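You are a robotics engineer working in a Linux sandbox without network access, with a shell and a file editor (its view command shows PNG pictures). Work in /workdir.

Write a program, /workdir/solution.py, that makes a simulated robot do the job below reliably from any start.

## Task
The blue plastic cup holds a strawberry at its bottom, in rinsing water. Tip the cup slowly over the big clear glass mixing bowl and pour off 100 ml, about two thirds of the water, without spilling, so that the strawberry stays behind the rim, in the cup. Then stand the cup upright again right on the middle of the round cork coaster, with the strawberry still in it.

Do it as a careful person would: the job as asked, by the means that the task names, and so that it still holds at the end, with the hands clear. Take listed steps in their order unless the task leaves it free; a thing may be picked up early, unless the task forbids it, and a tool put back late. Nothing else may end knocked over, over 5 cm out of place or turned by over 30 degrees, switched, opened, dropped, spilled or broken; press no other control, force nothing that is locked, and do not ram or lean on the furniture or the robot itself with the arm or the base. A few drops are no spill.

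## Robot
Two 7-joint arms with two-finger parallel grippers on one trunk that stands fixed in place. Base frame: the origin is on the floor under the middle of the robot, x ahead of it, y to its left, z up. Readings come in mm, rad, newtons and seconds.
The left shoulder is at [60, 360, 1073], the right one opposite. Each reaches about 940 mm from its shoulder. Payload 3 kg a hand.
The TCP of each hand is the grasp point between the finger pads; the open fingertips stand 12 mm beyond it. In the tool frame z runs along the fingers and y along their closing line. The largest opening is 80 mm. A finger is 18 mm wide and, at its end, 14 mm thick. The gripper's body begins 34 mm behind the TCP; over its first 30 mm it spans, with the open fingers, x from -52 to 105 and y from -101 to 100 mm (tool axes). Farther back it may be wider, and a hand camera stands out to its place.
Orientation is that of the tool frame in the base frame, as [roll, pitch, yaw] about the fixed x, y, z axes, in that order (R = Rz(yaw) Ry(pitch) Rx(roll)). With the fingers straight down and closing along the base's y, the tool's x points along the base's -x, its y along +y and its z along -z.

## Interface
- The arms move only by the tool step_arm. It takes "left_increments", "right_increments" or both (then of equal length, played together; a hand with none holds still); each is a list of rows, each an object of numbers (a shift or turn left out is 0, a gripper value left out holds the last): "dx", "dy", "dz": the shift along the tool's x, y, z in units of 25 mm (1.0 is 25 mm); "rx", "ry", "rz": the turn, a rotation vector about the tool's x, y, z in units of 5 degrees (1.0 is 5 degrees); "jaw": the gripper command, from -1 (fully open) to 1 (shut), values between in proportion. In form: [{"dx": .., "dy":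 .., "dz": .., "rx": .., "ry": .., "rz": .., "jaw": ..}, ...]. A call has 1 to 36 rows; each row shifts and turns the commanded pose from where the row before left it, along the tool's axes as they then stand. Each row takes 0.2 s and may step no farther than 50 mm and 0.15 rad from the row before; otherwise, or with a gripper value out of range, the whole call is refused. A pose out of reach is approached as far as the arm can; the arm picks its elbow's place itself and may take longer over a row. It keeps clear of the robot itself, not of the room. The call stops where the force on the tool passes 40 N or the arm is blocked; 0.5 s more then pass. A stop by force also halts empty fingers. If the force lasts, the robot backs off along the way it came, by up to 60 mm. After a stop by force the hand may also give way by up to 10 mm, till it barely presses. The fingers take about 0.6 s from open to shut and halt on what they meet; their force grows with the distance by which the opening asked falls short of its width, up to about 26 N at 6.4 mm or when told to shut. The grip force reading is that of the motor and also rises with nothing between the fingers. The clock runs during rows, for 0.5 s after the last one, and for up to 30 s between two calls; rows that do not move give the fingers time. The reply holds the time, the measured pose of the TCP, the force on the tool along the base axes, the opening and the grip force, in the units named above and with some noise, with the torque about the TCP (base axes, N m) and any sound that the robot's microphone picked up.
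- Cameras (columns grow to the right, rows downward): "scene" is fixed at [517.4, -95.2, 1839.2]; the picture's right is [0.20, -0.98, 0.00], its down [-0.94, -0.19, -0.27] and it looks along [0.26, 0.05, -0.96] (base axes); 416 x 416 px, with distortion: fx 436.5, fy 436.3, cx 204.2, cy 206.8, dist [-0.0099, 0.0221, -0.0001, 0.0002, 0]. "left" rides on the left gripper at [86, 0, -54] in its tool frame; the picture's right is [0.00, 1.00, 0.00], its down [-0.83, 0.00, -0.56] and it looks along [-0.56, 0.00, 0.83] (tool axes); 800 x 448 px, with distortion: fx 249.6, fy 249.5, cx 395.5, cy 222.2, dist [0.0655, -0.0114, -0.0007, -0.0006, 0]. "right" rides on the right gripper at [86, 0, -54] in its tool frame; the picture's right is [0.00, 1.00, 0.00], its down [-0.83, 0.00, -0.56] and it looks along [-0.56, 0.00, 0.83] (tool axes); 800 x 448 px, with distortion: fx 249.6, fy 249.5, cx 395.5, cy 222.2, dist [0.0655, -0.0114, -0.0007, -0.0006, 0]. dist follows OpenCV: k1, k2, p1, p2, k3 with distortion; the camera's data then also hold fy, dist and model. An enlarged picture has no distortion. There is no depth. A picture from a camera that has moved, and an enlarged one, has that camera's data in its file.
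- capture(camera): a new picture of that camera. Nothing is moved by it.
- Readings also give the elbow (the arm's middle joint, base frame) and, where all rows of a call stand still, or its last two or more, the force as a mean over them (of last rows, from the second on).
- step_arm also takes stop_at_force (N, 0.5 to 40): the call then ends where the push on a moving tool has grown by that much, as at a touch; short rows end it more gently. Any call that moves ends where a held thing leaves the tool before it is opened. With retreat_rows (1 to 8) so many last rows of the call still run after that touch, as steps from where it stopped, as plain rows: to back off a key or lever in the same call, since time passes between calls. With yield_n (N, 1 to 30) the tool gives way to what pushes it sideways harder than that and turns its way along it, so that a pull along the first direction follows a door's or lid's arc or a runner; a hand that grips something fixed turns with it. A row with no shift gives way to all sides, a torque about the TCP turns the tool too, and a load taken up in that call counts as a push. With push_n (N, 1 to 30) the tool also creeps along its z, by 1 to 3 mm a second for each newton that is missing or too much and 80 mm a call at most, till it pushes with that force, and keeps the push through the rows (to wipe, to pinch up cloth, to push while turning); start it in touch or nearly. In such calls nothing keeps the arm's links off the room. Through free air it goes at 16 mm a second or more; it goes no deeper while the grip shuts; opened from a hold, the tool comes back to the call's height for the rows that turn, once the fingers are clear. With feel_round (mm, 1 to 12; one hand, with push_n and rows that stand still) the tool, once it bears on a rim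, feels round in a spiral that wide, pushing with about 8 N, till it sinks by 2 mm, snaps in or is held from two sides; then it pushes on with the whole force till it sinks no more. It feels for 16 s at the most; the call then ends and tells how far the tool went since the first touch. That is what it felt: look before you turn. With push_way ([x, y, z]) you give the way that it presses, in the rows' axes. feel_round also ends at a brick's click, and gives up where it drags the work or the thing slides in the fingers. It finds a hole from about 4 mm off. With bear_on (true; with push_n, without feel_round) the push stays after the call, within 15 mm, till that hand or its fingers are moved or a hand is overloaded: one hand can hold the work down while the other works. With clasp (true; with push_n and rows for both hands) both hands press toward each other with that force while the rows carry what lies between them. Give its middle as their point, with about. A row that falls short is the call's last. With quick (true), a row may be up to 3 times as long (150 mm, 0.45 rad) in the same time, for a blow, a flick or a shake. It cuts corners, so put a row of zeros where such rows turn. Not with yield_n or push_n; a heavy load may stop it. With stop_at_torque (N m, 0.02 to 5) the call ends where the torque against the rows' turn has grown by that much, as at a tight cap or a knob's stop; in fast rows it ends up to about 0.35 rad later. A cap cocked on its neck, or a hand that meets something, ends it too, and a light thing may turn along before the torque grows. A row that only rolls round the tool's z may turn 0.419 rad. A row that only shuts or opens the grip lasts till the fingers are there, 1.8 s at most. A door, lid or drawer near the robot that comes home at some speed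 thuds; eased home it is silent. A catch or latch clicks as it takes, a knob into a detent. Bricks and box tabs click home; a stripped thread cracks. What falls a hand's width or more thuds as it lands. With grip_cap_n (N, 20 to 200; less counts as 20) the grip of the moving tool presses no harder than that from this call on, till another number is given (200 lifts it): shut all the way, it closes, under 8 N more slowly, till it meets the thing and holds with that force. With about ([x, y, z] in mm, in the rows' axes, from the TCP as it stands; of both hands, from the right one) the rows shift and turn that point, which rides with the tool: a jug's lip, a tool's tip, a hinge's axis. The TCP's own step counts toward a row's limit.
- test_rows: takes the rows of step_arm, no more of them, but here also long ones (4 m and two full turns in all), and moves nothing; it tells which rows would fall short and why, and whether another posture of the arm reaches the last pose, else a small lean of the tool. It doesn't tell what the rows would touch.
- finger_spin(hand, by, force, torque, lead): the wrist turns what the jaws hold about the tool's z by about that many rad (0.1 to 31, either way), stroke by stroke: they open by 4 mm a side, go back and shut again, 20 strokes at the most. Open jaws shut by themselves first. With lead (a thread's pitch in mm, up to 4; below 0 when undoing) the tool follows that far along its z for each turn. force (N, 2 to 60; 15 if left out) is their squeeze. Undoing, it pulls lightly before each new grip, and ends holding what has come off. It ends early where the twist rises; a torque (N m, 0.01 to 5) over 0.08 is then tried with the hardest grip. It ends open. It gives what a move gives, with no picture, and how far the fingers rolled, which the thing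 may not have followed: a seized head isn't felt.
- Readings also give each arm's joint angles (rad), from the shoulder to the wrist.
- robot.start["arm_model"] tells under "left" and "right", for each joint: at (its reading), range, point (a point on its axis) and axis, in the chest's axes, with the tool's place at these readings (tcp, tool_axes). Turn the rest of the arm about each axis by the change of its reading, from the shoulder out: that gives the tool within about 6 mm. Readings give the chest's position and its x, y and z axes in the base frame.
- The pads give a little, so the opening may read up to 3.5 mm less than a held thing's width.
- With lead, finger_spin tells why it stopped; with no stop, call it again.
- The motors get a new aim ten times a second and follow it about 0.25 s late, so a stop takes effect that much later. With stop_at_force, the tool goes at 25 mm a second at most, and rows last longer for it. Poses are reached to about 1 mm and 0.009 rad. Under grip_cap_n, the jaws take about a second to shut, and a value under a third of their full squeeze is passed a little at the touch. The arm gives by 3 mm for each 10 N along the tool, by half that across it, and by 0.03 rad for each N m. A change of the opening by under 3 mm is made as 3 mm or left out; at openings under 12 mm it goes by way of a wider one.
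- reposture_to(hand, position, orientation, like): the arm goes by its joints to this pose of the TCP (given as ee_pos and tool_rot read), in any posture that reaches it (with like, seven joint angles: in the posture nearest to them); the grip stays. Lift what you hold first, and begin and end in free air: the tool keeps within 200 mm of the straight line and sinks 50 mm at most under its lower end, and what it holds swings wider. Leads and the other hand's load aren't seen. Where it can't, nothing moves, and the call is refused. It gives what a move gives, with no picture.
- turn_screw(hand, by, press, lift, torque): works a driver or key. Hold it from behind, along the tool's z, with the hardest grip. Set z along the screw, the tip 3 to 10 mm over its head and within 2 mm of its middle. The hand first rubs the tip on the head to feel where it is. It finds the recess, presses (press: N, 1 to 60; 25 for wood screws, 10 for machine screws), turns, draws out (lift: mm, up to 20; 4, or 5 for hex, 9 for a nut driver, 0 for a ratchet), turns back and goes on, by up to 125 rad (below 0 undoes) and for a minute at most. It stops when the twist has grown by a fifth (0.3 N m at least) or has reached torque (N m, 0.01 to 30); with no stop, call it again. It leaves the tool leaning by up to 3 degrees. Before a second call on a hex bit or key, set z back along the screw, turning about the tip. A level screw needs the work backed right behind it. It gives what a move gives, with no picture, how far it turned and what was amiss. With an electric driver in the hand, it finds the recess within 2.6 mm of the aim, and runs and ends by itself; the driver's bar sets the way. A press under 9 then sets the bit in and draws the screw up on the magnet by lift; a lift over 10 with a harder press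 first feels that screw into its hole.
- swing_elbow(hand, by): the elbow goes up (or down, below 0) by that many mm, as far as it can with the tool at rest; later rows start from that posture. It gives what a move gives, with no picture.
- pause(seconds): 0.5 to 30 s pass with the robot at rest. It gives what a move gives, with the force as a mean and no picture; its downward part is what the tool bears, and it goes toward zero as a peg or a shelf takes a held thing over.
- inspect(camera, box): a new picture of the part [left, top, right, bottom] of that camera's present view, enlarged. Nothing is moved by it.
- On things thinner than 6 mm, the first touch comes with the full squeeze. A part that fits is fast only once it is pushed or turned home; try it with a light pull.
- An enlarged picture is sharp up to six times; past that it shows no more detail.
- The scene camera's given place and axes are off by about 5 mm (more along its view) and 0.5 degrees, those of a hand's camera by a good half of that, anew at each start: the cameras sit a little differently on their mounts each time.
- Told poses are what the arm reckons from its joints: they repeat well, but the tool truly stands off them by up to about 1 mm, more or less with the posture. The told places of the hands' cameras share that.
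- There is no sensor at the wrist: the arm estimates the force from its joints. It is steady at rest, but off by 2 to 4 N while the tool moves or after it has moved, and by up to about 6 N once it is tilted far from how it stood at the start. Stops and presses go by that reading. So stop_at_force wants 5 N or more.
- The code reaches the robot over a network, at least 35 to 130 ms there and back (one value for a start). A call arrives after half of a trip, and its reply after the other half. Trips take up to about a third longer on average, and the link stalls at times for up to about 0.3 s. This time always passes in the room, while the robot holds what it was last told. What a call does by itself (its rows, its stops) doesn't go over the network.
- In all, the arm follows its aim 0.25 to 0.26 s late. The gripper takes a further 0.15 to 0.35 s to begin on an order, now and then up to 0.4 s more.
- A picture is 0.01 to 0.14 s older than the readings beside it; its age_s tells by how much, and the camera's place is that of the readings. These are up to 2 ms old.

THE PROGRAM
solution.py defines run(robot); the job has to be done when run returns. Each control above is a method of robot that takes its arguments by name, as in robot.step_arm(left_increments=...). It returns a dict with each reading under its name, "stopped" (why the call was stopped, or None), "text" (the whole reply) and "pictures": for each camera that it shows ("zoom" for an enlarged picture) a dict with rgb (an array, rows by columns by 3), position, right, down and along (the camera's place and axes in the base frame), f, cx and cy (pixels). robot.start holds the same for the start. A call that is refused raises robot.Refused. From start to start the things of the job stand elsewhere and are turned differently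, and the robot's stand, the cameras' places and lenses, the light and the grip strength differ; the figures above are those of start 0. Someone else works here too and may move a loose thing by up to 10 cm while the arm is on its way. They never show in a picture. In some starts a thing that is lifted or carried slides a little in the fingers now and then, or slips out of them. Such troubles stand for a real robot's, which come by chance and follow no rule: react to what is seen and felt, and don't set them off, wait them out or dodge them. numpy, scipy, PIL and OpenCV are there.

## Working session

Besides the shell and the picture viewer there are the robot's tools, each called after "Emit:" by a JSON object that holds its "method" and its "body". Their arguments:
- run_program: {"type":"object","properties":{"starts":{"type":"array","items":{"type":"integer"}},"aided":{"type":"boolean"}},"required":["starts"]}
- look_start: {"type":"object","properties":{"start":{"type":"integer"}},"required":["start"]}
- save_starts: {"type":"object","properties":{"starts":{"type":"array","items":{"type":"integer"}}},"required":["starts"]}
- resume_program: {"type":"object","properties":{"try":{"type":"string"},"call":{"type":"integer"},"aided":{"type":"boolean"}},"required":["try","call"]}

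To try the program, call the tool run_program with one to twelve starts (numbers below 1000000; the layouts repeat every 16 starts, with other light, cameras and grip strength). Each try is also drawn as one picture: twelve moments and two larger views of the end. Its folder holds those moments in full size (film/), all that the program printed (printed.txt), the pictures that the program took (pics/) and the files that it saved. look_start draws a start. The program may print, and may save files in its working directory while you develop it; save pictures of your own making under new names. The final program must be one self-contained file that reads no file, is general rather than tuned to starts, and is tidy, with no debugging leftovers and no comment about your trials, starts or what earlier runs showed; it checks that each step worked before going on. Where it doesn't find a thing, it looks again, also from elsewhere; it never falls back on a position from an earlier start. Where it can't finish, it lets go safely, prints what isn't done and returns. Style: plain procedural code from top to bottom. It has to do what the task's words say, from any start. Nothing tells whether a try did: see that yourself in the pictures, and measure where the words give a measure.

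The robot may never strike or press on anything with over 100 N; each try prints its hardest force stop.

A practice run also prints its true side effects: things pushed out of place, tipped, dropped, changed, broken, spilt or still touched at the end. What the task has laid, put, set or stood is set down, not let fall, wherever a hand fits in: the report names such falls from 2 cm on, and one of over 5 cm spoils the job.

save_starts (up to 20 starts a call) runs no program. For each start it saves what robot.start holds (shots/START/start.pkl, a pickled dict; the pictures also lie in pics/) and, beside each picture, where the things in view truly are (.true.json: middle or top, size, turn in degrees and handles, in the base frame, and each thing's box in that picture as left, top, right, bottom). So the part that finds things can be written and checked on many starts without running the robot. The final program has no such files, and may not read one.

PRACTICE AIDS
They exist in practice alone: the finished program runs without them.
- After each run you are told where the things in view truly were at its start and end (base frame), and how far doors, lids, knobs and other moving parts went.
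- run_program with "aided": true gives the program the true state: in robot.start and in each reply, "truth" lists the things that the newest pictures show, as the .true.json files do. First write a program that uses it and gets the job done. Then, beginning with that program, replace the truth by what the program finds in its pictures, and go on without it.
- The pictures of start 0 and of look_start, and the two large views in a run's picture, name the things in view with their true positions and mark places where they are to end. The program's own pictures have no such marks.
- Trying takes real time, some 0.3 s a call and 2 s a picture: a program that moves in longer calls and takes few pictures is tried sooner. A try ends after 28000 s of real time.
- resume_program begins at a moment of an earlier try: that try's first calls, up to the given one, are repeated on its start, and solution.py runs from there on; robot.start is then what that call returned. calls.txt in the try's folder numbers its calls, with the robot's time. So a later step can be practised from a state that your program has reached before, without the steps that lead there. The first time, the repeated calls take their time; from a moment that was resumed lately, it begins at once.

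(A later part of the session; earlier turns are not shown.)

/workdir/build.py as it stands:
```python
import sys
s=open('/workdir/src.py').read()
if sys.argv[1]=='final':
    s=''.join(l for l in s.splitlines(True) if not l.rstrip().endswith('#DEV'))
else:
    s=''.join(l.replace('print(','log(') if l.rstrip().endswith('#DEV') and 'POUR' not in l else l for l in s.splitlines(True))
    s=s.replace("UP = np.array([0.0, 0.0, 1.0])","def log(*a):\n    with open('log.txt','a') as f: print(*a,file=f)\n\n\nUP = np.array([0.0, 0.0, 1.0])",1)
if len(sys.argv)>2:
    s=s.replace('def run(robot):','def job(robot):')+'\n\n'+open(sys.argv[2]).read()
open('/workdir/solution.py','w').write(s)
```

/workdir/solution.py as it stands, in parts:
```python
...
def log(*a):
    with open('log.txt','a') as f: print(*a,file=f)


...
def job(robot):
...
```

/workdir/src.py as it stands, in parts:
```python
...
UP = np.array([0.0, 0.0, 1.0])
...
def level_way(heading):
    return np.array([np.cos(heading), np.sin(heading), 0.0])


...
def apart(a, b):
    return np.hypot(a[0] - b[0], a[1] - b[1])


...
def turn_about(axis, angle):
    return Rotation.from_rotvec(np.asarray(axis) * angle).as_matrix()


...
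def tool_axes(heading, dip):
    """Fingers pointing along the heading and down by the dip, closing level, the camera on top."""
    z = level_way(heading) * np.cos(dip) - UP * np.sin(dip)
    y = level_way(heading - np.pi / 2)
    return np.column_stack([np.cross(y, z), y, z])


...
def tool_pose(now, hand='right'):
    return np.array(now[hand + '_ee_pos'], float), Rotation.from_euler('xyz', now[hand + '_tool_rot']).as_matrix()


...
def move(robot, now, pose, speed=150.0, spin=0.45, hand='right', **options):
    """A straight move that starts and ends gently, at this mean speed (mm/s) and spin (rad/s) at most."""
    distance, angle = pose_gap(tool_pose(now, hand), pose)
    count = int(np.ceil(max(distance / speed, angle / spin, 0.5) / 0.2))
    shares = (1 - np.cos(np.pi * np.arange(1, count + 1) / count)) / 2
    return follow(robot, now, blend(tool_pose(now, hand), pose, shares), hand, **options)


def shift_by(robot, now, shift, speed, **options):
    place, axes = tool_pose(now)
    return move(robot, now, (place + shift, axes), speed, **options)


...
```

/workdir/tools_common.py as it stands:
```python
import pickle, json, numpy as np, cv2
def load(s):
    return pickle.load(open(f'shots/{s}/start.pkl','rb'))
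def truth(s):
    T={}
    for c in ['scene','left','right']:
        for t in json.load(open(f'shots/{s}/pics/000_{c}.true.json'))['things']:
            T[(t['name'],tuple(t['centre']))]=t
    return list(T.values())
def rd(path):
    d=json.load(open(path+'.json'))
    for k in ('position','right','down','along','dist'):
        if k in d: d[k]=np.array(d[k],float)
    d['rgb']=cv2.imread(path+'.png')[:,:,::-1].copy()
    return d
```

Emit:
{"method": "run_program", "body": {"starts": [2003,2004,2008,2009,2011], "aided": true}}

```text
start 2003: the program ran to its end; ended at 70 s after 74 calls; force stops 0; side effects: spilled 97 ml or g; something was spilt; picture: runs/021_start2003/film.png
truly, at the start (base frame, mm): plastic cup middle [700.0, -90.0, 895.0], turned 180.0 degrees; glass mixing bowl middle [919.0, -30.0, 894.0], turned -8.0 degrees; table card stand middle [625.0, -490.0, 891.0], turned 140.0 degrees; cork coaster middle [700.0, -90.0, 853.0], turned 180.0 degrees; wooden spatula middle [682.0, 274.0, 864.0], turned -4.0 degrees; wooden spatula middle [698.0, 330.0, 864.0], turned -8.0 degrees; utensil tray middle [710.0, 297.0, 854.0], turned -6.0 degrees; class sign middle [799.0, -572.0, 1007.0], turned 141.0 degrees
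truly, at the end (base frame, mm): plastic cup middle [699.0, -91.0, 895.0], turned 172.0 degrees; glass mixing bowl middle [919.0, -30.0, 894.0], turned -8.0 degrees; cork coaster middle [700.0, -90.0, 853.0], turned 180.0 degrees; wooden spatula middle [682.0, 274.0, 864.0], turned -4.0 degrees; utensil tray middle [710.0, 297.0, 854.0], turned -6.0 degrees; wooden spatula middle [698.0, 330.0, 864.0], turned -8.0 degrees; table card stand middle [625.0, -490.0, 891.0], turned 140.0 degrees; class sign middle [799.0, -572.0, 1007.0], turned 141.0 degrees
truly, parts that move: top mould drawer slides from 0 (shut) to 240 (open) mm: 0 at the start, 0 to 0 on the way, 0 at the end; middle hob power key slides from 0 (shut) to 2 (open) mm: -0 at the start, -0 to -0 on the way, -0 at the end
POUR first 47.2 last 60.9 steepest 58.9 room 143.6 held back 0.5 poured 96.4
Poured 96 ml.

start 2004: the program ran to its end; ended at 70 s after 73 calls; force stops 0; side effects: spilled 99 ml or g; something was spilt; picture: runs/021_start2004/film.png
truly, at the start (base frame, mm): plastic cup middle [700.0, -140.0, 895.0], turned 180.0 degrees; glass mixing bowl middle [915.0, -76.0, 894.0], turned -116.0 degrees; table card stand middle [625.0, -540.0, 891.0], turned 140.0 degrees; wooden spatula middle [682.0, 224.0, 864.0], turned -4.0 degrees
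truly, at the end (base frame, mm): plastic cup middle [700.0, -141.0, 895.0], turned 180.0 degrees; glass mixing bowl middle [915.0, -76.0, 894.0], turned -116.0 degrees; strawberry middle [708.0, -137.0, 870.0], turned -158.0 degrees; cork coaster middle [700.0, -140.0, 853.0], turned 180.0 degrees; wooden spatula middle [682.0, 224.0, 864.0], turned -4.0 degrees; utensil tray middle [710.0, 246.0, 854.0], turned -6.0 degrees; wooden spatula middle [698.0, 280.0, 864.0], turned -8.0 degrees; table card stand middle [625.0, -540.0, 891.0], turned 140.0 degrees; class sign middle [799.0, -623.0, 1007.0], turned 140.0 degrees
truly, parts that move: top mould drawer slides from 0 (shut) to 240 (open) mm: 0 at the start, 0 to 0 on the way, 0 at the end; middle hob power key slides from 0 (shut) to 2 (open) mm: -0 at the start, -0 to -0 on the way, -0 at the end
POUR first 48.6 last 61.4 steepest 60.3 room 146.4 held back 2.2 poured 97.8
Poured 98 ml.

start 2008: the program ran to its end; ended at 72 s after 75 calls; force stops 0; side effects: spilled 97 ml or g; something was spilt; picture: runs/021_start2008/film.png
truly, at the start (base frame, mm): plastic cup middle [700.0, -90.0, 895.0], turned 180.0 degrees; glass mixing bowl middle [911.0, -17.0, 894.0], turned -6.0 degrees; table card stand middle [625.0, -490.0, 891.0], turned 140.0 degrees; wooden spatula middle [682.0, 274.0, 864.0], turned -4.0 degrees; wooden spatula middle [698.0, 330.0, 864.0], turned -8.0 degrees; utensil tray middle [710.0, 297.0, 854.0], turned -6.0 degrees
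truly, at the end (base frame, mm): plastic cup middle [700.0, -91.0, 895.0], turned 172.0 degrees; glass mixing bowl middle [911.0, -17.0, 894.0], turned -6.0 degrees; cork coaster middle [700.0, -90.0, 853.0], turned 180.0 degrees; wooden spatula middle [682.0, 274.0, 864.0], turned -4.0 degrees; utensil tray middle [710.0, 297.0, 854.0], turned -6.0 degrees; wooden spatula middle [698.0, 330.0, 864.0], turned -8.0 degrees; table card stand middle [625.0, -490.0, 891.0], turned 140.0 degrees; class sign middle [799.0, -572.0, 1007.0], turned 141.0 degrees
truly, parts that move: middle hob power key slides from 0 (shut) to 2 (open) mm: -0 at the start, -0 to -0 on the way, -0 at the end
POUR first 47.4 last 61.0 steepest 60.8 room 143.6 held back 6.6 poured 96.2
Poured 96 ml.

start 2009: the program ran to its end; ended at 73 s after 74 calls; force stops 0; side effects: spilled 102 ml or g; something was spilt; picture: runs/021_start2009/film.png
truly, at the start (base frame, mm): plastic cup middle [700.0, -90.0, 895.0], turned 180.0 degrees; glass mixing bowl middle [917.0, -13.0, 894.0], turned 93.0 degrees; wooden spatula middle [682.0, 274.0, 864.0], turned -4.0 degrees; utensil tray middle [710.0, 296.0, 854.0], turned -6.0 degrees; wooden spatula middle [698.0, 330.0, 864.0], turned -8.0 degrees; cork coaster middle [700.0, -90.0, 853.0], turned 180.0 degrees; table card stand middle [625.0, -490.0, 891.0], turned 140.0 degrees
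truly, at the end (base frame, mm): plastic cup middle [700.0, -90.0, 895.0], turned 179.0 degrees; glass mixing bowl middle [917.0, -13.0, 894.0], turned 93.0 degrees; strawberry middle [705.0, -86.0, 870.0], turned 156.0 degrees; cork coaster middle [700.0, -90.0, 853.0], turned 180.0 degrees; wooden spatula middle [682.0, 274.0, 864.0], turned -4.0 degrees; utensil tray middle [710.0, 296.0, 854.0], turned -6.0 degrees; wooden spatula middle [698.0, 330.0, 864.0], turned -8.0 degrees; table card stand middle [625.0, -490.0, 891.0], turned 140.0 degrees; class sign middle [799.0, -573.0, 1007.0], turned 140.0 degrees
truly, parts that move: top mould drawer slides from 0 (shut) to 240 (open) mm: 0 at the start, 0 to 0 on the way, 0 at the end; middle hob power key slides from 0 (shut) to 2 (open) mm: -0 at the start, -0 to -0 on the way, -0 at the end
POUR first 47.8 last 61.1 steepest 61.5 room 149.4 held back 3.3 poured 101.6
Poured 102 ml.

start 2011: the program ran to its end; ended at 74 s after 77 calls; force stops 0; side effects: spilled 98 ml or g; something was spilt; picture: runs/021_start2011/film.png
truly, at the start (base frame, mm): plastic cup middle [700.0, -90.0, 895.0], turned 180.0 degrees; glass mixing bowl middle [904.0, 7.0, 894.0], turned -1.0 degrees; wooden spatula middle [682.0, 274.0, 864.0], turned -4.0 degrees; wooden spatula middle [698.0, 330.0, 864.0], turned -8.0 degrees; table card stand middle [625.0, -490.0, 891.0], turned 140.0 degrees; utensil tray middle [710.0, 297.0, 854.0], turned -6.0 degrees; cork coaster middle [700.0, -90.0, 853.0], turned 180.0 degrees; class sign middle [799.0, -572.0, 1007.0], turned 141.0 degrees
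truly, at the end (base frame, mm): plastic cup middle [700.0, -90.0, 895.0], turned 171.0 degrees; glass mixing bowl middle [904.0, 7.0, 894.0], turned -1.0 degrees; cork coaster middle [700.0, -90.0, 853.0], turned -180.0 degrees; wooden spatula middle [682.0, 274.0, 864.0], turned -4.0 degrees; utensil tray middle [710.0, 297.0, 854.0], turned -6.0 degrees; wooden spatula middle [698.0, 330.0, 864.0], turned -8.0 degrees; table card stand middle [625.0, -490.0, 891.0], turned 140.0 degrees; class sign middle [799.0, -572.0, 1007.0], turned 141.0 degrees
truly, parts that move: top mould drawer slides from 0 (shut) to 240 (open) mm: 0 at the start, 0 to 0 on the way, 0 at the end; middle hob power key slides from 0 (shut) to 2 (open) mm: -0 at the start, -0 to -0 on the way, -0 at the end
POUR first 47.4 last 61.0 steepest 61.0 room 144.6 held back 6.5 poured 97.2
Poured 97 ml.
```

```bash
cd /workdir && cat > h_bowl.py <<'E'
class Proxy:
    def __init__(self, robot, start):
        self._r, self.start = robot, start
    def __getattr__(self, k):
        return getattr(self._r, k)


WAYS = {(907, -19): (0.0, -100.0), (917, -33): (0.0, 100.0), (904, -97): (70.0, 70.0), (919, -30): (70.0, -70.0),
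        (907, -124): (100.0, 0.0), (919, -59): (-50.0, -86.0), (904, 7): (-86.0, 50.0), (917, -13): (70.0, 70.0)}


def run(robot):
    global bowl_in
    now = dict(robot.start)
    home = tool_pose(now)
    bowl = np.array([t for t in robot.start['truth'] if 'glass' in t['name']][0]['centre'], float)
    way = np.array(WAYS[min(WAYS, key=lambda k: apart(k, bowl))] + (0.0,))
    print('harness', bowl, way)
    bowl[2] = 939.0
    heading = np.radians(15)
    out = level_way(heading - np.pi / 2)
    axes = turn_about(level_way(heading), np.radians(0)) @ tool_axes(heading, np.radians(35))
    rim = bowl + out * 110 - 9 * UP
    move(robot, now, (rim + 90 * UP, axes))
    move(robot, now, (rim, axes), 60)
    now.update(robot.step_arm(right_increments=[{'jaw': 1.0}]))
    log('shut on bowl', now['right_finger_gap'])
    shift_by(robot, now, way + 2 * UP, 40)
    now.update(robot.step_arm(right_increments=[{'jaw': -1.0}]))
    shift_by(robot, now, 100 * UP - 30 * level_way(heading), 100)
    move(robot, now, home)
    print('bowl now', [(t['centre'], t.get('tilt')) for t in robot.capture(camera='scene')['truth'] if 'glass' in t['name']])
    real, count = bowl_in, [0]
    def patched(pic, counter):
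        count[0] += 1
        return bowl.copy() if count[0] <= 2 else real(pic, counter)
    bowl_in = patched
    log('=== job')
    job(Proxy(robot, now))
E
python3 build.py dev h_bowl.py
```

```text
(no output)
```

Emit:
{"method": "run_program", "body": {"starts": [0,1], "aided": true}}

```text
start 0: the program ran to its end; ended at 96 s after 81 calls; force stops 0; side effects: none; picture: runs/022_start0/film.png
truly, at the start (base frame, mm): plastic cup middle [700.0, -90.0, 895.0], turned 180.0 degrees; glass mixing bowl middle [907.0, -19.0, 894.0], turned -86.0 degrees; wooden spatula middle [682.0, 274.0, 864.0], turned -4.0 degrees; wooden spatula middle [698.0, 330.0, 864.0], turned -8.0 degrees; utensil tray middle [710.0, 296.0, 854.0], turned -6.0 degrees; cork coaster middle [700.0, -90.0, 853.0], turned 180.0 degrees; table card stand middle [625.0, -490.0, 891.0], turned 140.0 degrees
truly, at the end (base frame, mm): plastic cup middle [701.0, -91.0, 895.0], turned 179.0 degrees; glass mixing bowl middle [907.0, -19.0, 894.0], turned -86.0 degrees; strawberry middle [708.0, -85.0, 870.0], turned -153.0 degrees; cork coaster middle [700.0, -90.0, 853.0], turned 180.0 degrees; wooden spatula middle [682.0, 274.0, 864.0], turned -4.0 degrees; utensil tray middle [710.0, 296.0, 854.0], turned -6.0 degrees; wooden spatula middle [698.0, 330.0, 864.0], turned -8.0 degrees; table card stand middle [625.0, -490.0, 891.0], turned 140.0 degrees; class sign middle [799.0, -573.0, 1007.0], turned 140.0 degrees
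truly, parts that move: middle hob power key slides from 0 (shut) to 2 (open) mm: -0 at the start, -0 to -0 on the way, -0 at the end; top mould drawer slides from 0 (shut) to 240 (open) mm: 0 at the start, 0 to 0 on the way, 0 at the end
harness [907. -19. 894.] [   0. -100.    0.]
bowl now [([907.0, -19.0, 894.0], 0)]
POUR first 47.8 last 61.1 steepest 61.4 room 149.5 held back 2.7 poured 101.7
Poured 102 ml.

start 1: the program ran to its end; ended at 61 s after 63 calls; force stops 0; side effects: none; picture: runs/022_start1/film.png
truly, at the start (base frame, mm): plastic cup middle [700.0, -140.0, 895.0], turned 180.0 degrees; glass mixing bowl middle [917.0, -33.0, 894.0], turned -15.0 degrees; cork coaster middle [700.0, -140.0, 853.0], turned 180.0 degrees; wooden spatula middle [682.0, 224.0, 864.0], turned -4.0 degrees; wooden spatula middle [698.0, 280.0, 864.0], turned -8.0 degrees; utensil tray middle [710.0, 246.0, 854.0], turned -6.0 degrees; table card stand middle [625.0, -540.0, 891.0], turned 140.0 degrees
truly, at the end (base frame, mm): plastic cup middle [700.0, -142.0, 895.0], turned 175.0 degrees; glass mixing bowl middle [917.0, -33.0, 894.0], turned -15.0 degrees; cork coaster middle [700.0, -140.0, 853.0], turned 180.0 degrees; wooden spatula middle [682.0, 224.0, 864.0], turned -4.0 degrees; wooden spatula middle [698.0, 280.0, 864.0], turned -8.0 degrees; utensil tray middle [710.0, 246.0, 854.0], turned -6.0 degrees; table card stand middle [625.0, -540.0, 891.0], turned 140.0 degrees; class sign middle [799.0, -623.0, 1007.0], turned 140.0 degrees
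truly, parts that move: top mould drawer slides from 0 (shut) to 240 (open) mm: 0 at the start, 0 to 0 on the way, 0 at the end
harness [917. -33. 894.] [  0. 100.   0.]
bowl now [([917.0, -33.0, 894.0], 0)]
The bowl is out of reach.
Poured 0 ml.
Not done: that is not the 100 ml asked for.
```

```bash
cd /workdir && cut -c1-230 runs/022_start0/log.txt | head -12; echo ......; cut -c1-260 runs/022_start1/log.txt | head -44
```

```text
  t 6.2 right [ 906.  -132.  1032.2] [-29.5  -6.7  12.2] [0.681, 0.951, -0.599, 1.176, 1.328, 0.344, 2.072] 79.9 [-0.4, 0.0, -0.7] None []
  t 7.4 right [ 909.2 -130.2 1018.1] [-26.3  -4.9  88.1] [0.784, 1.072, -0.819, 1.143, 1.546, 0.419, 2.073] 79.9 [-0.8, -0.4, 0.2] None []
shut on bowl 0.0
  t 12.5 right [ 909.3 -230.8 1020.2] [-0.1  0.1  0.2] [0.688, 0.965, -0.787, 1.269, 1.656, 0.489, 1.822] 0.0 [-0.8, 0.0, -0.3] None []
  t 15.8 right [ 880.9 -238.6 1120.4] [ 0.6 -0.1  0.3] [0.799, 0.771, -0.902, 1.407, 1.482, 0.548, 1.934] 79.9 [-0.9, 0.0, -0.9] None []
  t 22.7 right [ 514.6 -226.3 1190.9] [0. 0. 0.] [1.18, -0.4, -0.752, 2.056, -0.276, 1.393, 0.52] 79.9 [-0.4, -1.1, 0.0] None []
=== job
   cup scene [708.1 -90.9 935.5] 0.97
  t 26.9 left [ 745.3  177.4 1180.3] [ 0.1 -0.2  0.1] [0.086, 0.398, 0.126, 1.311, 0.271, 1.286, -1.164] 79.9 [-2.3, -1.4, 1.0] None []
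   cup left [699.9 -86.5 935.5] 0.99
  t 33.6 right [ 641.6 -184.1 1025.9] [ 0.1  0.3 -0.6] [1.105, 0.325, -1.073, 2.321, 2.121, 1.318, 0.712] 79.9 [-0.1, 0.8, 0.2] None []
   cup right [698.4 -92.9 936.4] 0.98
......
  t 7.0 right [ 916.9 -147.5 1032.3] [-28.6  -8.2  12.3] [0.658, 0.986, -0.632, 1.131, 1.347, 0.38, 2.075] 80.0 [0.5, 0.3, -0.7] None []
  t 8.2 right [ 920.1 -147.1 1017.9] [-25.4  -7.8  87.9] [0.749, 1.101, -0.841, 1.1, 1.566, 0.456, 2.077] 80.0 [-0.1, 0.4, -0.5] None []
shut on bowl 0.0
  t 11.4 right [ 920.3 -144.6 1019.3] [  0.  -97.6  -1.4] [0.75, 1.101, -0.84, 1.096, 1.564, 0.445, 2.075] 0.0 [-0.2, -0.3, 0.9] None []
  t 14.0 right [ 910.6 -147.4 1050.5] [ 19.3   5.1 -68.8] [0.813, 1.054, -0.92, 1.166, 1.581, 0.492, 2.079] 79.8 [-0.4, 0.7, -0.2] None []
  t 20.8 right [ 537.2 -254.5 1185.5] [ 0.2 -2.1  0. ] [1.304, -0.417, -0.918, 2.018, -0.328, 1.396, 0.48] 79.8 [-0.6, 0.4, -0.7] None []
=== job
   cup scene [ 699.2 -142.   934.4] 1.0
  t 24.9 left [ 745.4  145.6 1178.4] [-0.4  0.6 -0.7] [0.143, 0.426, 0.112, 1.274, 0.269, 1.283, -1.124] 80.0 [-1.3, 0.4, -1.2] None []
   cup left [ 699.5 -140.2  932.7] 0.99
  t 31.7 right [ 633.6 -234.3 1023.2] [-0.4 -0.7 -0.5] [1.778, -1.126, -1.555, 2.306, 1.538, 0.168, 0.365] 79.8 [-0.2, 0.4, 0.3] None []
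   cup right [ 702.3 -136.   933. ] 0.98
  t 33.7 right [ 650.8 -208.8  914.4] [-0.4  0.1  0.4] [1.969, -1.285, -1.789, 2.169, 1.616, 0.211, 0.075] 79.8 [-0.4, 0.8, 0.7] None []
   cup right [ 702.4 -136.6  933.2] 1.0
   camera error [ 1.7 -0.1 -4.6] [13.2 12.8]
  t 35.2 right [ 671.8 -180.7  913.8] [ 0.4  0.1 -0.4] [2.073, -1.316, -1.794, 2.073, 1.684, 0.194, 0.014] 79.8 [-0.4, 0.5, 0.9] None []
   cup right [ 702.5 -136.3  933.5] 1.0
  t 37.2 right [ 697.5 -143.6  917.3] [-0.1 -0.5  0.6] [2.204, -1.332, -1.799, 1.951, 1.749, 0.18, -0.035] 79.8 [-0.1, 1.2, 0.5] None []
   grip [ -8.5  -0.3 -16.3] [-0.2 -0.3  0. ] 0.78 lean 0.1
   shut 68.5 27.9
  t 41.4 right [ 698.1 -143.2 1013. ] [ 0.5  0.2 -0.3] [2.157, -1.23, -1.637, 1.976, 1.782, 0.072, 0.075] 68.5 [-0.8, 0.5, -2.9] None []
   grip [ -8.4   0.  -16.1] [-0.1 -0.1  0. ] 0.78 lean 0.3
   bowl? [912. -28. 938.] 0.62 [-0.03 -0.02 -0.02] 46
    right hand would fall short: row 5, 6, 7, 8, 9 (row 5: joint 1, 7 at its end (1 is at the shoulder); short by 3.0 mm and 0.07 rad; another posture of the arm reaches the last pose)
    right hand would fall short: row 4, 5, 6, 7, 8, 9 (row 4: joint 1, 7 at its end (1 is at the shoulder); short by 3.0 mm and 0.087 rad; another posture of the arm reaches the last pose)
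    right hand would fall short: row 6, 7, 8, 9 (row 6: joint 1, 7 at its end (1 is at the shoulder); short by 7.0 mm and 0.157 rad; another posture of the arm reaches the last pose)
    right hand would fall short: row 4, 5, 6, 7, 8, 9 (row 4: joint 1, 7 at its end (1 is at the shoulder); short by 7.0 mm and 0.192 rad; another posture of the arm reaches the last pose)
    right hand would fall short: row 1, 2, 3, 4, 5, 6, 7, 8, 9 (row 1: joint 1 at its end (1 is at the shoulder); short by 7.0 mm and 0.0 rad; another posture of the arm reaches the last pose)
  t 43.7 left [ 750.1  205.  1178.2] [-0.1 -0.   0.9] [0.068, 0.398, 0.094, 1.309, 0.293, 1.304, -1.216] 80.0 [0.8, -2.8, -1.0] None []
    right hand would fall short: row 5, 6, 7, 8, 9 (row 5: joint 1, 7 at its end (1 is at the shoulder); short by 3.0 mm and 0.07 rad; another posture of the arm reaches the last pose)
    right hand would fall short: row 4, 5, 6, 7, 8, 9 (row 4: joint 1, 7 at its end (1 is at the shoulder); short by 3.0 mm and 0.07 rad; another posture of the arm reaches the last pose)
    right hand would fall short: row 6, 7, 8, 9 (row 6: joint 1, 7 at its end (1 is at the shoulder); short by 7.0 mm and 0.157 rad; another posture of the arm reaches the last pose)
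    right hand would fall short: row 4, 5, 6, 7, 8, 9 (row 4: joint 1, 7 at its end (1 is at the shoulder); short by 7.0 mm and 0.192 rad; another posture of the arm reaches the last pose)
    right hand would fall short: row 1, 3, 4, 5, 6, 7, 8, 9 (row 1: joint 1 at its end (1 is at the shoulder); short by 7.0 mm and 0.0 rad; another posture of the arm reaches the last pose)
   berry 0.094 [0.01 0.1  0.14]
   bowl? [914. -32. 938.] 0.67 [-0.    0.   -0.01] 46
   coaster left [ 698.  -138.5  854.7] [ 699.2 -140.7  854.1] 0.94
  t 46.5 right [ 694.  -146.5 1013.6] [-0.4  0.3  0. ] [2.14, -1.23, -1.628, 1.993, 1.775, 0.066, 0.089] 68.5 [0.0, 1.0, -1.5] None []
   grip [ -8.2   0.5 -15.8] [-0.2 -0.2  0. ] 0.76 lean 0.4
  t 48.5 right [ 694.2 -147.6  933.4] [ 0.1 -1.2  0.5] [2.182, -1.316, -1.765, 1.97, 1.756, 0.145, -0.019] 68.5 [-0.3, 1.3, -1.2] None []
   grip [ -8.5   0.  -16.1] [-0.3 -0.2  0. ] 0.78 lean 0.5
   coaster left [ 699.5 -134.   854.7] [ 699.3 -140.   854.8] 0.72
   cup over it [ 696.5 -142.5  949.9] 0.8
   way [  2.79123703   2.30415246 -17.21260894]
```

View /workdir/runs/022_start1/film.png

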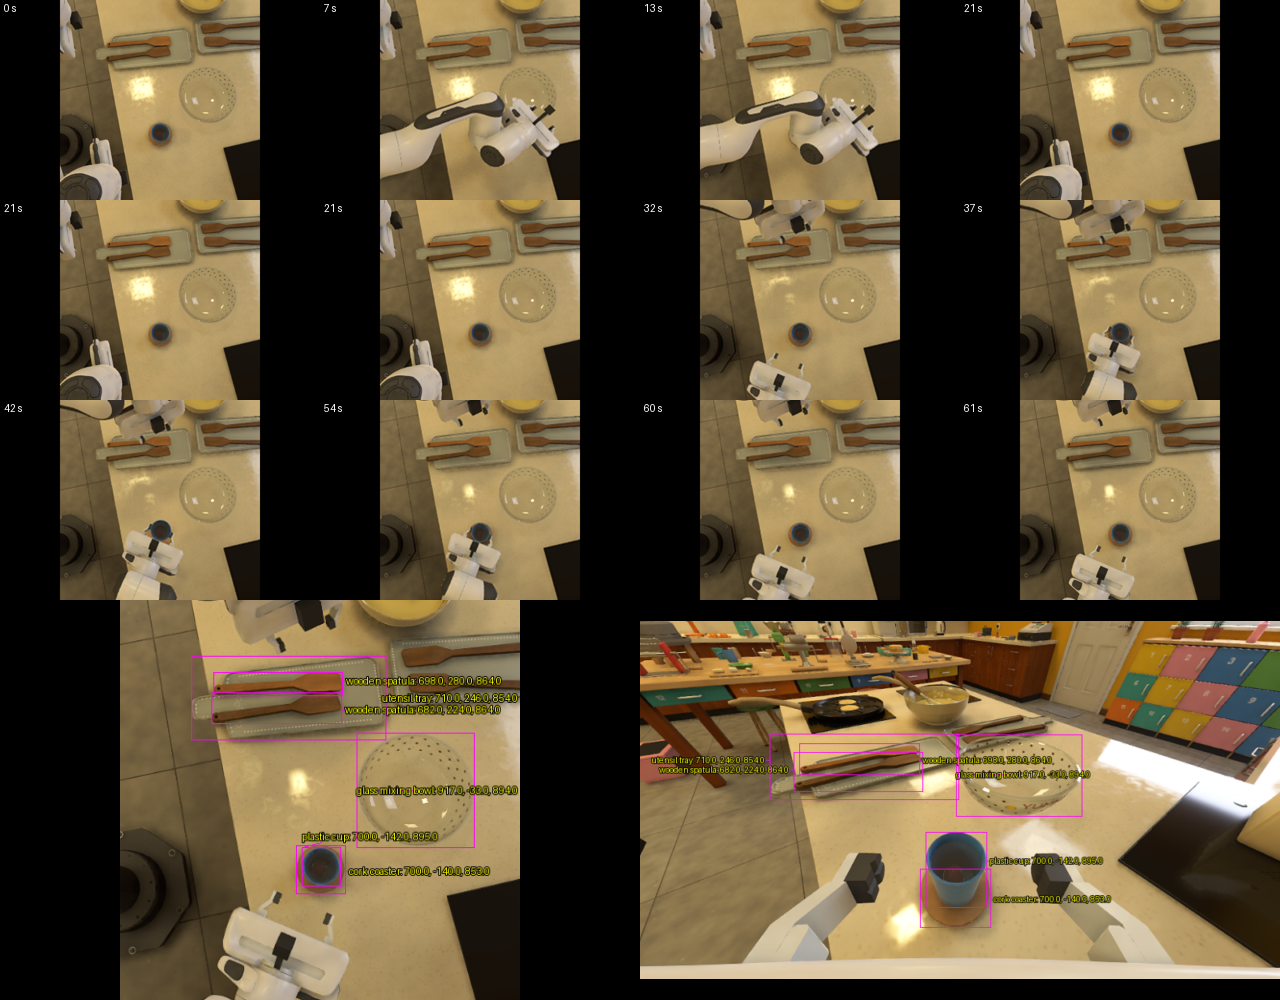

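```bash
cd /workdir && cat kin.py | head -50; python3 - <<'E'
import re,glob,pickle,numpy as np
for f in sorted(glob.glob('/workdir/runs/0[12]*/log.txt')):
    L=open(f).read().split('\n'); out=[]
    for i,l in enumerate(L):
        if l.startswith('   shut'):
            for k in range(i-1,0,-1):
                m=re.match(r'  t [\d.]+ right \[.*?\] \[.*?\] (\[.*?\])',L[k])
                if m: out.append(np.round(eval(m.group(1)),1).tolist()); break
    print(f.split('/')[-2],out[0] if out else None, out[-1] if len(out)>1 else '')
S=[pickle.load(open(p,'rb')) for p in glob.glob('/workdir/shots/*/start.pkl')]
J=np.array([s['right_joint angles'] for s in S]); P=np.array([s['right_ee_pos'] for s in S])
print(len(S),J.min(0),J.max(0),P.min(0),P.max(0))
print([j['range'] for j in S[0]['arm_model']['right']['joints']] if 'joints' in S[0]['arm_model']['right'] else S[0]['arm_model']['right'])
E
```

```text
import numpy as np
from scipy.spatial.transform import Rotation as Rot
from scipy.optimize import least_squares
from tools_common import load
from lib_move import tool_axes
M=load(0)['arm_model']
CH=np.array([0,0,1073.])
def fk(q,hand='right',pts=False):
    m=M[hand]; R=np.eye(3); t=np.zeros(3); P=[]
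    for i in range(7):
        p=np.array(m['point'][i]); a=np.array(m['axis'][i]); a=a/np.linalg.norm(a)
        P.append(R@p+t+CH)
        Ri=Rot.from_rotvec(a*(q[i]-m['at'][i])).as_matrix()
        t=R@(p-Ri@p)+t; R=R@Ri
    T=R@np.array(m['tcp'])+t+CH; A=R@np.array(m['tool_axes']).T
    return (T,A,P) if pts else (T,A)
def ik(p,R,q0,hand='right',w=0.02):
    rg=np.array(M[hand]['range']); q0=np.clip(q0,rg[:,0]+1e-3,rg[:,1]-1e-3)
    def f(q):
        T,A=fk(q,hand)
        return np.r_[(T-p),200*Rot.from_matrix(A.T@R).as_rotvec(),w*(q-q0)*10]
    s=least_squares(f,q0,bounds=(rg[:,0],rg[:,1]))
    return s.x,np.linalg.norm(s.fun[:6])
017_start13 [0.1, 0.5, 0.1, 2.1, 2.2, 1.1, 0.4] 
017_start14 [0.1, 0.5, 0.1, 2.1, 2.2, 1.1, 0.4] 
017_start15 [0.1, 0.5, -0.0, 2.1, 2.2, 1.1, 0.4] 
017_start21 [0.0, 0.5, 0.0, 2.1, 2.2, 1.1, 0.4] 
017_start22 [0.1, 0.5, 0.1, 2.1, 2.2, 1.1, 0.4] [0.1, 0.5, 0.1, 2.1, 2.2, 1.1, 0.4]
017_start23 [0.1, 0.5, 0.1, 2.1, 2.2, 1.1, 0.4] 
017_start24 [0.1, 0.6, 0.1, 2.0, 2.2, 1.0, 0.4] 
017_start25 [0.1, 0.6, 0.1, 2.0, 2.2, 1.0, 0.4] [0.1, 0.6, 0.1, 2.0, 2.2, 1.0, 0.4]
017_start26 [0.1, 0.5, 0.1, 2.1, 2.2, 1.1, 0.4] 
017_start27 [0.1, 0.6, 0.1, 2.0, 2.2, 1.0, 0.4] 
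018_start0 [0.1, 0.6, 0.1, 2.0, 2.2, 1.0, 0.4] [0.0, 0.5, 0.1, 2.1, 2.2, 1.1, 0.4]
018_start1 [0.1, 0.5, 0.1, 2.1, 2.2, 1.1, 0.4] [0.2, 0.6, 0.1, 1.9, 2.1, 1.0, 0.4]
018_start2 [0.0, 0.5, 0.0, 2.1, 2.2, 1.1, 0.4] [-0.0, 0.3, 0.1, 2.4, 2.2, 1.2, 0.3]
018_start3 [0.2, 0.6, 0.1, 2.0, 2.2, 1.0, 0.4] [0.1, 0.7, -0.0, 1.8, 2.2, 1.0, 0.5]
018_start5 [0.1, 0.5, -0.1, 2.1, 2.2, 1.1, 0.4] [0.2, 0.5, -0.1, 2.1, 2.2, 1.1, 0.5]
018_start6 [0.1, 0.5, 0.1, 2.1, 2.2, 1.1, 0.4] [0.0, 0.4, 0.0, 2.3, 2.2, 1.2, 0.3]
020_start2002 [0.1, 0.5, -0.0, 2.1, 2.2, 1.1, 0.4] [0.1, 0.5, 0.0, 2.1, 2.2, 1.1, 0.4]
020_start2010 [0.1, 0.5, 0.1, 2.1, 2.2, 1.1, 0.4] 
021_start2003 [0.1, 0.6, 0.1, 2.0, 2.2, 1.0, 0.4] 
021_start2004 [0.1, 0.5, 0.1, 2.1, 2.2, 1.1, 0.4] 
021_start2008 [0.1, 0.6, 0.1, 2.0, 2.2, 1.0, 0.4] 
021_start2009 [0.1, 0.6, 0.1, 2.0, 2.2, 1.0, 0.4] 
021_start2011 [0.1, 0.6, 0.1, 2.0, 2.2, 1.0, 0.4] 
022_start0 [1.0, 0.7, -0.8, 2.0, 2.4, 1.4, 0.7] 
022_start1 [2.2, -1.3, -1.8, 2.0, 1.7, 0.2, -0.0] 
40 [-0.087 -0.559 -0.063  1.543 -0.03   1.319 -0.108] [0.188 0.035 0.175 2.302 0.058 1.581 0.333] [ 439.5 -414.4 1173. ] [ 623.  -191.7 1279.1]
{'at': [0.1213, -0.44279, 0.11659, 2.17206, 0.05114, 1.4097, 0.21921], 'range': [[-2.86234, 2.86234], [-1.72788, 1.72788], [-2.86234, 2.86234], [0.10472, 3.03687], [-2.86234, 2.86234], [-0.57596, 3.12414], [-3.64774, 2.07694]], 'point': [[60.0, -360.0, 0.0], [60.0, -360.0, 0.0], [-74.4, -376.4, 285.5], [-2.1, -357.9, 320.6], [379.9, -268.7, 340.4], [379.9, -268.7, 340.4], [465.8, -249.6, 233.4]], 'axis': [[0.0, 0.0, 1.0], [-0.121, 0.9927, 0.0], [-0.4253, -0.0518, 0.9036], [-0.2246, 0.9732, -0.0499], [0.9636, 0.2142, -0.1603], [-0.2169, 0.9762, 0.0006], [0.0, 0.0006, -1.0]], 'slides': [False, False, False, False, False, False, False], 'tcp': [465.8, -249.5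, 133.4], 'tool_axes': [[-1.0, 0.0006, 0.0], [0.0006, 1.0, 0.0006], [0.0, 0.0006, -1.0]]}
```

```bash
cd /workdir && python3 - <<'E'
s=open('h_bowl.py').read()
a=s.index("    way = np.array(WAYS"); b=s.index("    print('bowl now'")
s=s[:a]+'''    bowl[2] = 939.0
    heading = np.radians(72)
    ahead = level_way(heading)
    axes = tool_axes(heading, np.radians(7))
    at = bowl - ahead * 135 - 22 * UP
    move(robot, now, (at - 40 * ahead + 120 * UP, axes))
    move(robot, now, (at, axes), 80)
    shift_by(robot, now, 122 * ahead, 30)
    shift_by(robot, now, -60 * ahead, 80)
    shift_by(robot, now, -40 * ahead + 130 * UP, 120)
    now.update(robot.reposture_to(hand='right', position=list(robot.start['right_ee_pos']), orientation=list(robot.start['right_tool_rot']), like=list(robot.start['right_joint angles'])))
'''+s[b:]
open('h_bowl.py','w').write(s)
E
python3 build.py dev h_bowl.py
```

```text
(no output)
```

Emit:
{"method": "run_program", "body": {"starts": [1,2,3], "aided": true}}

```text
start 1: the program ran to its end; ended at 89 s after 80 calls; force stops 0; side effects: glass bowl was pushed out of place; picture: runs/023_start1/film.png
truly, at the start (base frame, mm): plastic cup middle [700.0, -140.0, 895.0], turned 180.0 degrees; glass mixing bowl middle [917.0, -33.0, 894.0], turned -15.0 degrees; cork coaster middle [700.0, -140.0, 853.0], turned 180.0 degrees; wooden spatula middle [682.0, 224.0, 864.0], turned -4.0 degrees; wooden spatula middle [698.0, 280.0, 864.0], turned -8.0 degrees; utensil tray middle [710.0, 246.0, 854.0], turned -6.0 degrees; table card stand middle [625.0, -540.0, 891.0], turned 140.0 degrees
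truly, at the end (base frame, mm): plastic cup middle [700.0, -140.0, 895.0], turned 172.0 degrees; glass mixing bowl middle [939.0, 34.0, 894.0], turned -15.0 degrees; strawberry middle [704.0, -142.0, 870.0], turned -169.0 degrees; cork coaster middle [700.0, -140.0, 853.0], turned 180.0 degrees; wooden spatula middle [682.0, 224.0, 864.0], turned -4.0 degrees; utensil tray middle [710.0, 246.0, 854.0], turned -6.0 degrees; wooden spatula middle [698.0, 280.0, 864.0], turned -8.0 degrees; table card stand middle [625.0, -540.0, 891.0], turned 140.0 degrees; class sign middle [799.0, -623.0, 1007.0], turned 140.0 degrees
truly, parts that move: top mould drawer slides from 0 (shut) to 240 (open) mm: 0 at the start, 0 to 0 on the way, 0 at the end
bowl now [([939.0, 34.0, 894.0], 0)]
POUR first 48.0 last 61.2 steepest 61.0 room 146.1 held back 5.0 poured 98.2
Poured 98 ml.

start 2: the program ran to its end; ended at 58 s after 52 calls; force stops 0; side effects: glass bowl was pushed out of place; picture: runs/023_start2/film.png
truly, at the start (base frame, mm): plastic cup middle [700.0, -190.0, 895.0], turned 180.0 degrees; glass mixing bowl middle [904.0, -97.0, 894.0], turned 91.0 degrees; wooden spatula middle [682.0, 174.0, 864.0], turned -4.0 degrees; wooden spatula middle [698.0, 230.0, 864.0], turned -8.0 degrees; utensil tray middle [710.0, 197.0, 854.0], turned -6.0 degrees
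truly, at the end (base frame, mm): plastic cup middle [700.0, -191.0, 895.0], turned 180.0 degrees; glass mixing bowl middle [1036.0, -42.0, 894.0], turned 55.0 degrees; cork coaster middle [700.0, -190.0, 853.0], turned 180.0 degrees; utensil tray middle [710.0, 197.0, 854.0], turned -6.0 degrees; wooden spatula middle [682.0, 174.0, 864.0], turned -4.0 degrees; wooden spatula middle [698.0, 230.0, 864.0], turned -8.0 degrees; table card stand middle [625.0, -590.0, 891.0], turned 140.0 degrees; batter bowl middle [1022.0, 395.0, 896.0], turned -180.0 degrees; whisk middle [992.0, 455.0, 932.0], turned 117.0 degrees; wooden spatula middle [1135.0, 137.0, 864.0], turned 166.0 degrees; wooden spatula middle [1136.0, 217.0, 864.0], turned 173.0 degrees
truly, parts that move: middle hob power key slides from 0 (shut) to 2 (open) mm: -0 at the start, -0 to -0 on the way, -0 at the end; top mould drawer slides from 0 (shut) to 240 (open) mm: 0 at the start, 0 to 0 on the way, 0 at the end
bowl now [([1036.0, -42.0, 894.0], 0)]
The bowl is out of reach.
Poured 0 ml.
Not done: that is not the 100 ml asked for.

start 3: the program ran to its end; ended at 85 s after 81 calls; force stops 0; side effects: glass bowl was pushed out of place; picture: runs/023_start3/film.png
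truly, at the start (base frame, mm): plastic cup middle [700.0, -90.0, 895.0], turned 180.0 degrees; glass mixing bowl middle [919.0, -30.0, 894.0], turned -8.0 degrees; wooden spatula middle [682.0, 274.0, 864.0], turned -4.0 degrees; wooden spatula middle [698.0, 330.0, 864.0], turned -8.0 degrees; utensil tray middle [710.0, 296.0, 854.0], turned -6.0 degrees; table card stand middle [625.0, -490.0, 891.0], turned 140.0 degrees
truly, at the end (base frame, mm): plastic cup middle [699.0, -90.0, 895.0], turned 180.0 degrees; glass mixing bowl middle [937.0, 40.0, 894.0], turned -7.0 degrees; strawberry middle [697.0, -84.0, 870.0], turned 159.0 degrees; cork coaster middle [700.0, -90.0, 853.0], turned 180.0 degrees; wooden spatula middle [682.0, 274.0, 864.0], turned -4.0 degrees; utensil tray middle [710.0, 296.0, 854.0], turned -6.0 degrees; wooden spatula middle [698.0, 330.0, 864.0], turned -8.0 degrees; table card stand middle [625.0, -490.0, 891.0], turned 140.0 degrees; class sign middle [799.0, -573.0, 1007.0], turned 140.0 degrees
truly, parts that move: top mould drawer slides from 0 (shut) to 240 (open) mm: 0 at the start, 0 to 0 on the way, 0 at the end
bowl now [([937.0, 40.0, 894.0], 0)]
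POUR first 47.7 last 61.1 steepest 61.2 room 146.4 held back 5.2 poured 98.7
Poured 99 ml.
```

```bash
cd /workdir && python3 build.py final && cmp solution.py final_v1.py && cmp solution.py runs/019_start2001/solution.py && echo same
```

```text
same
```

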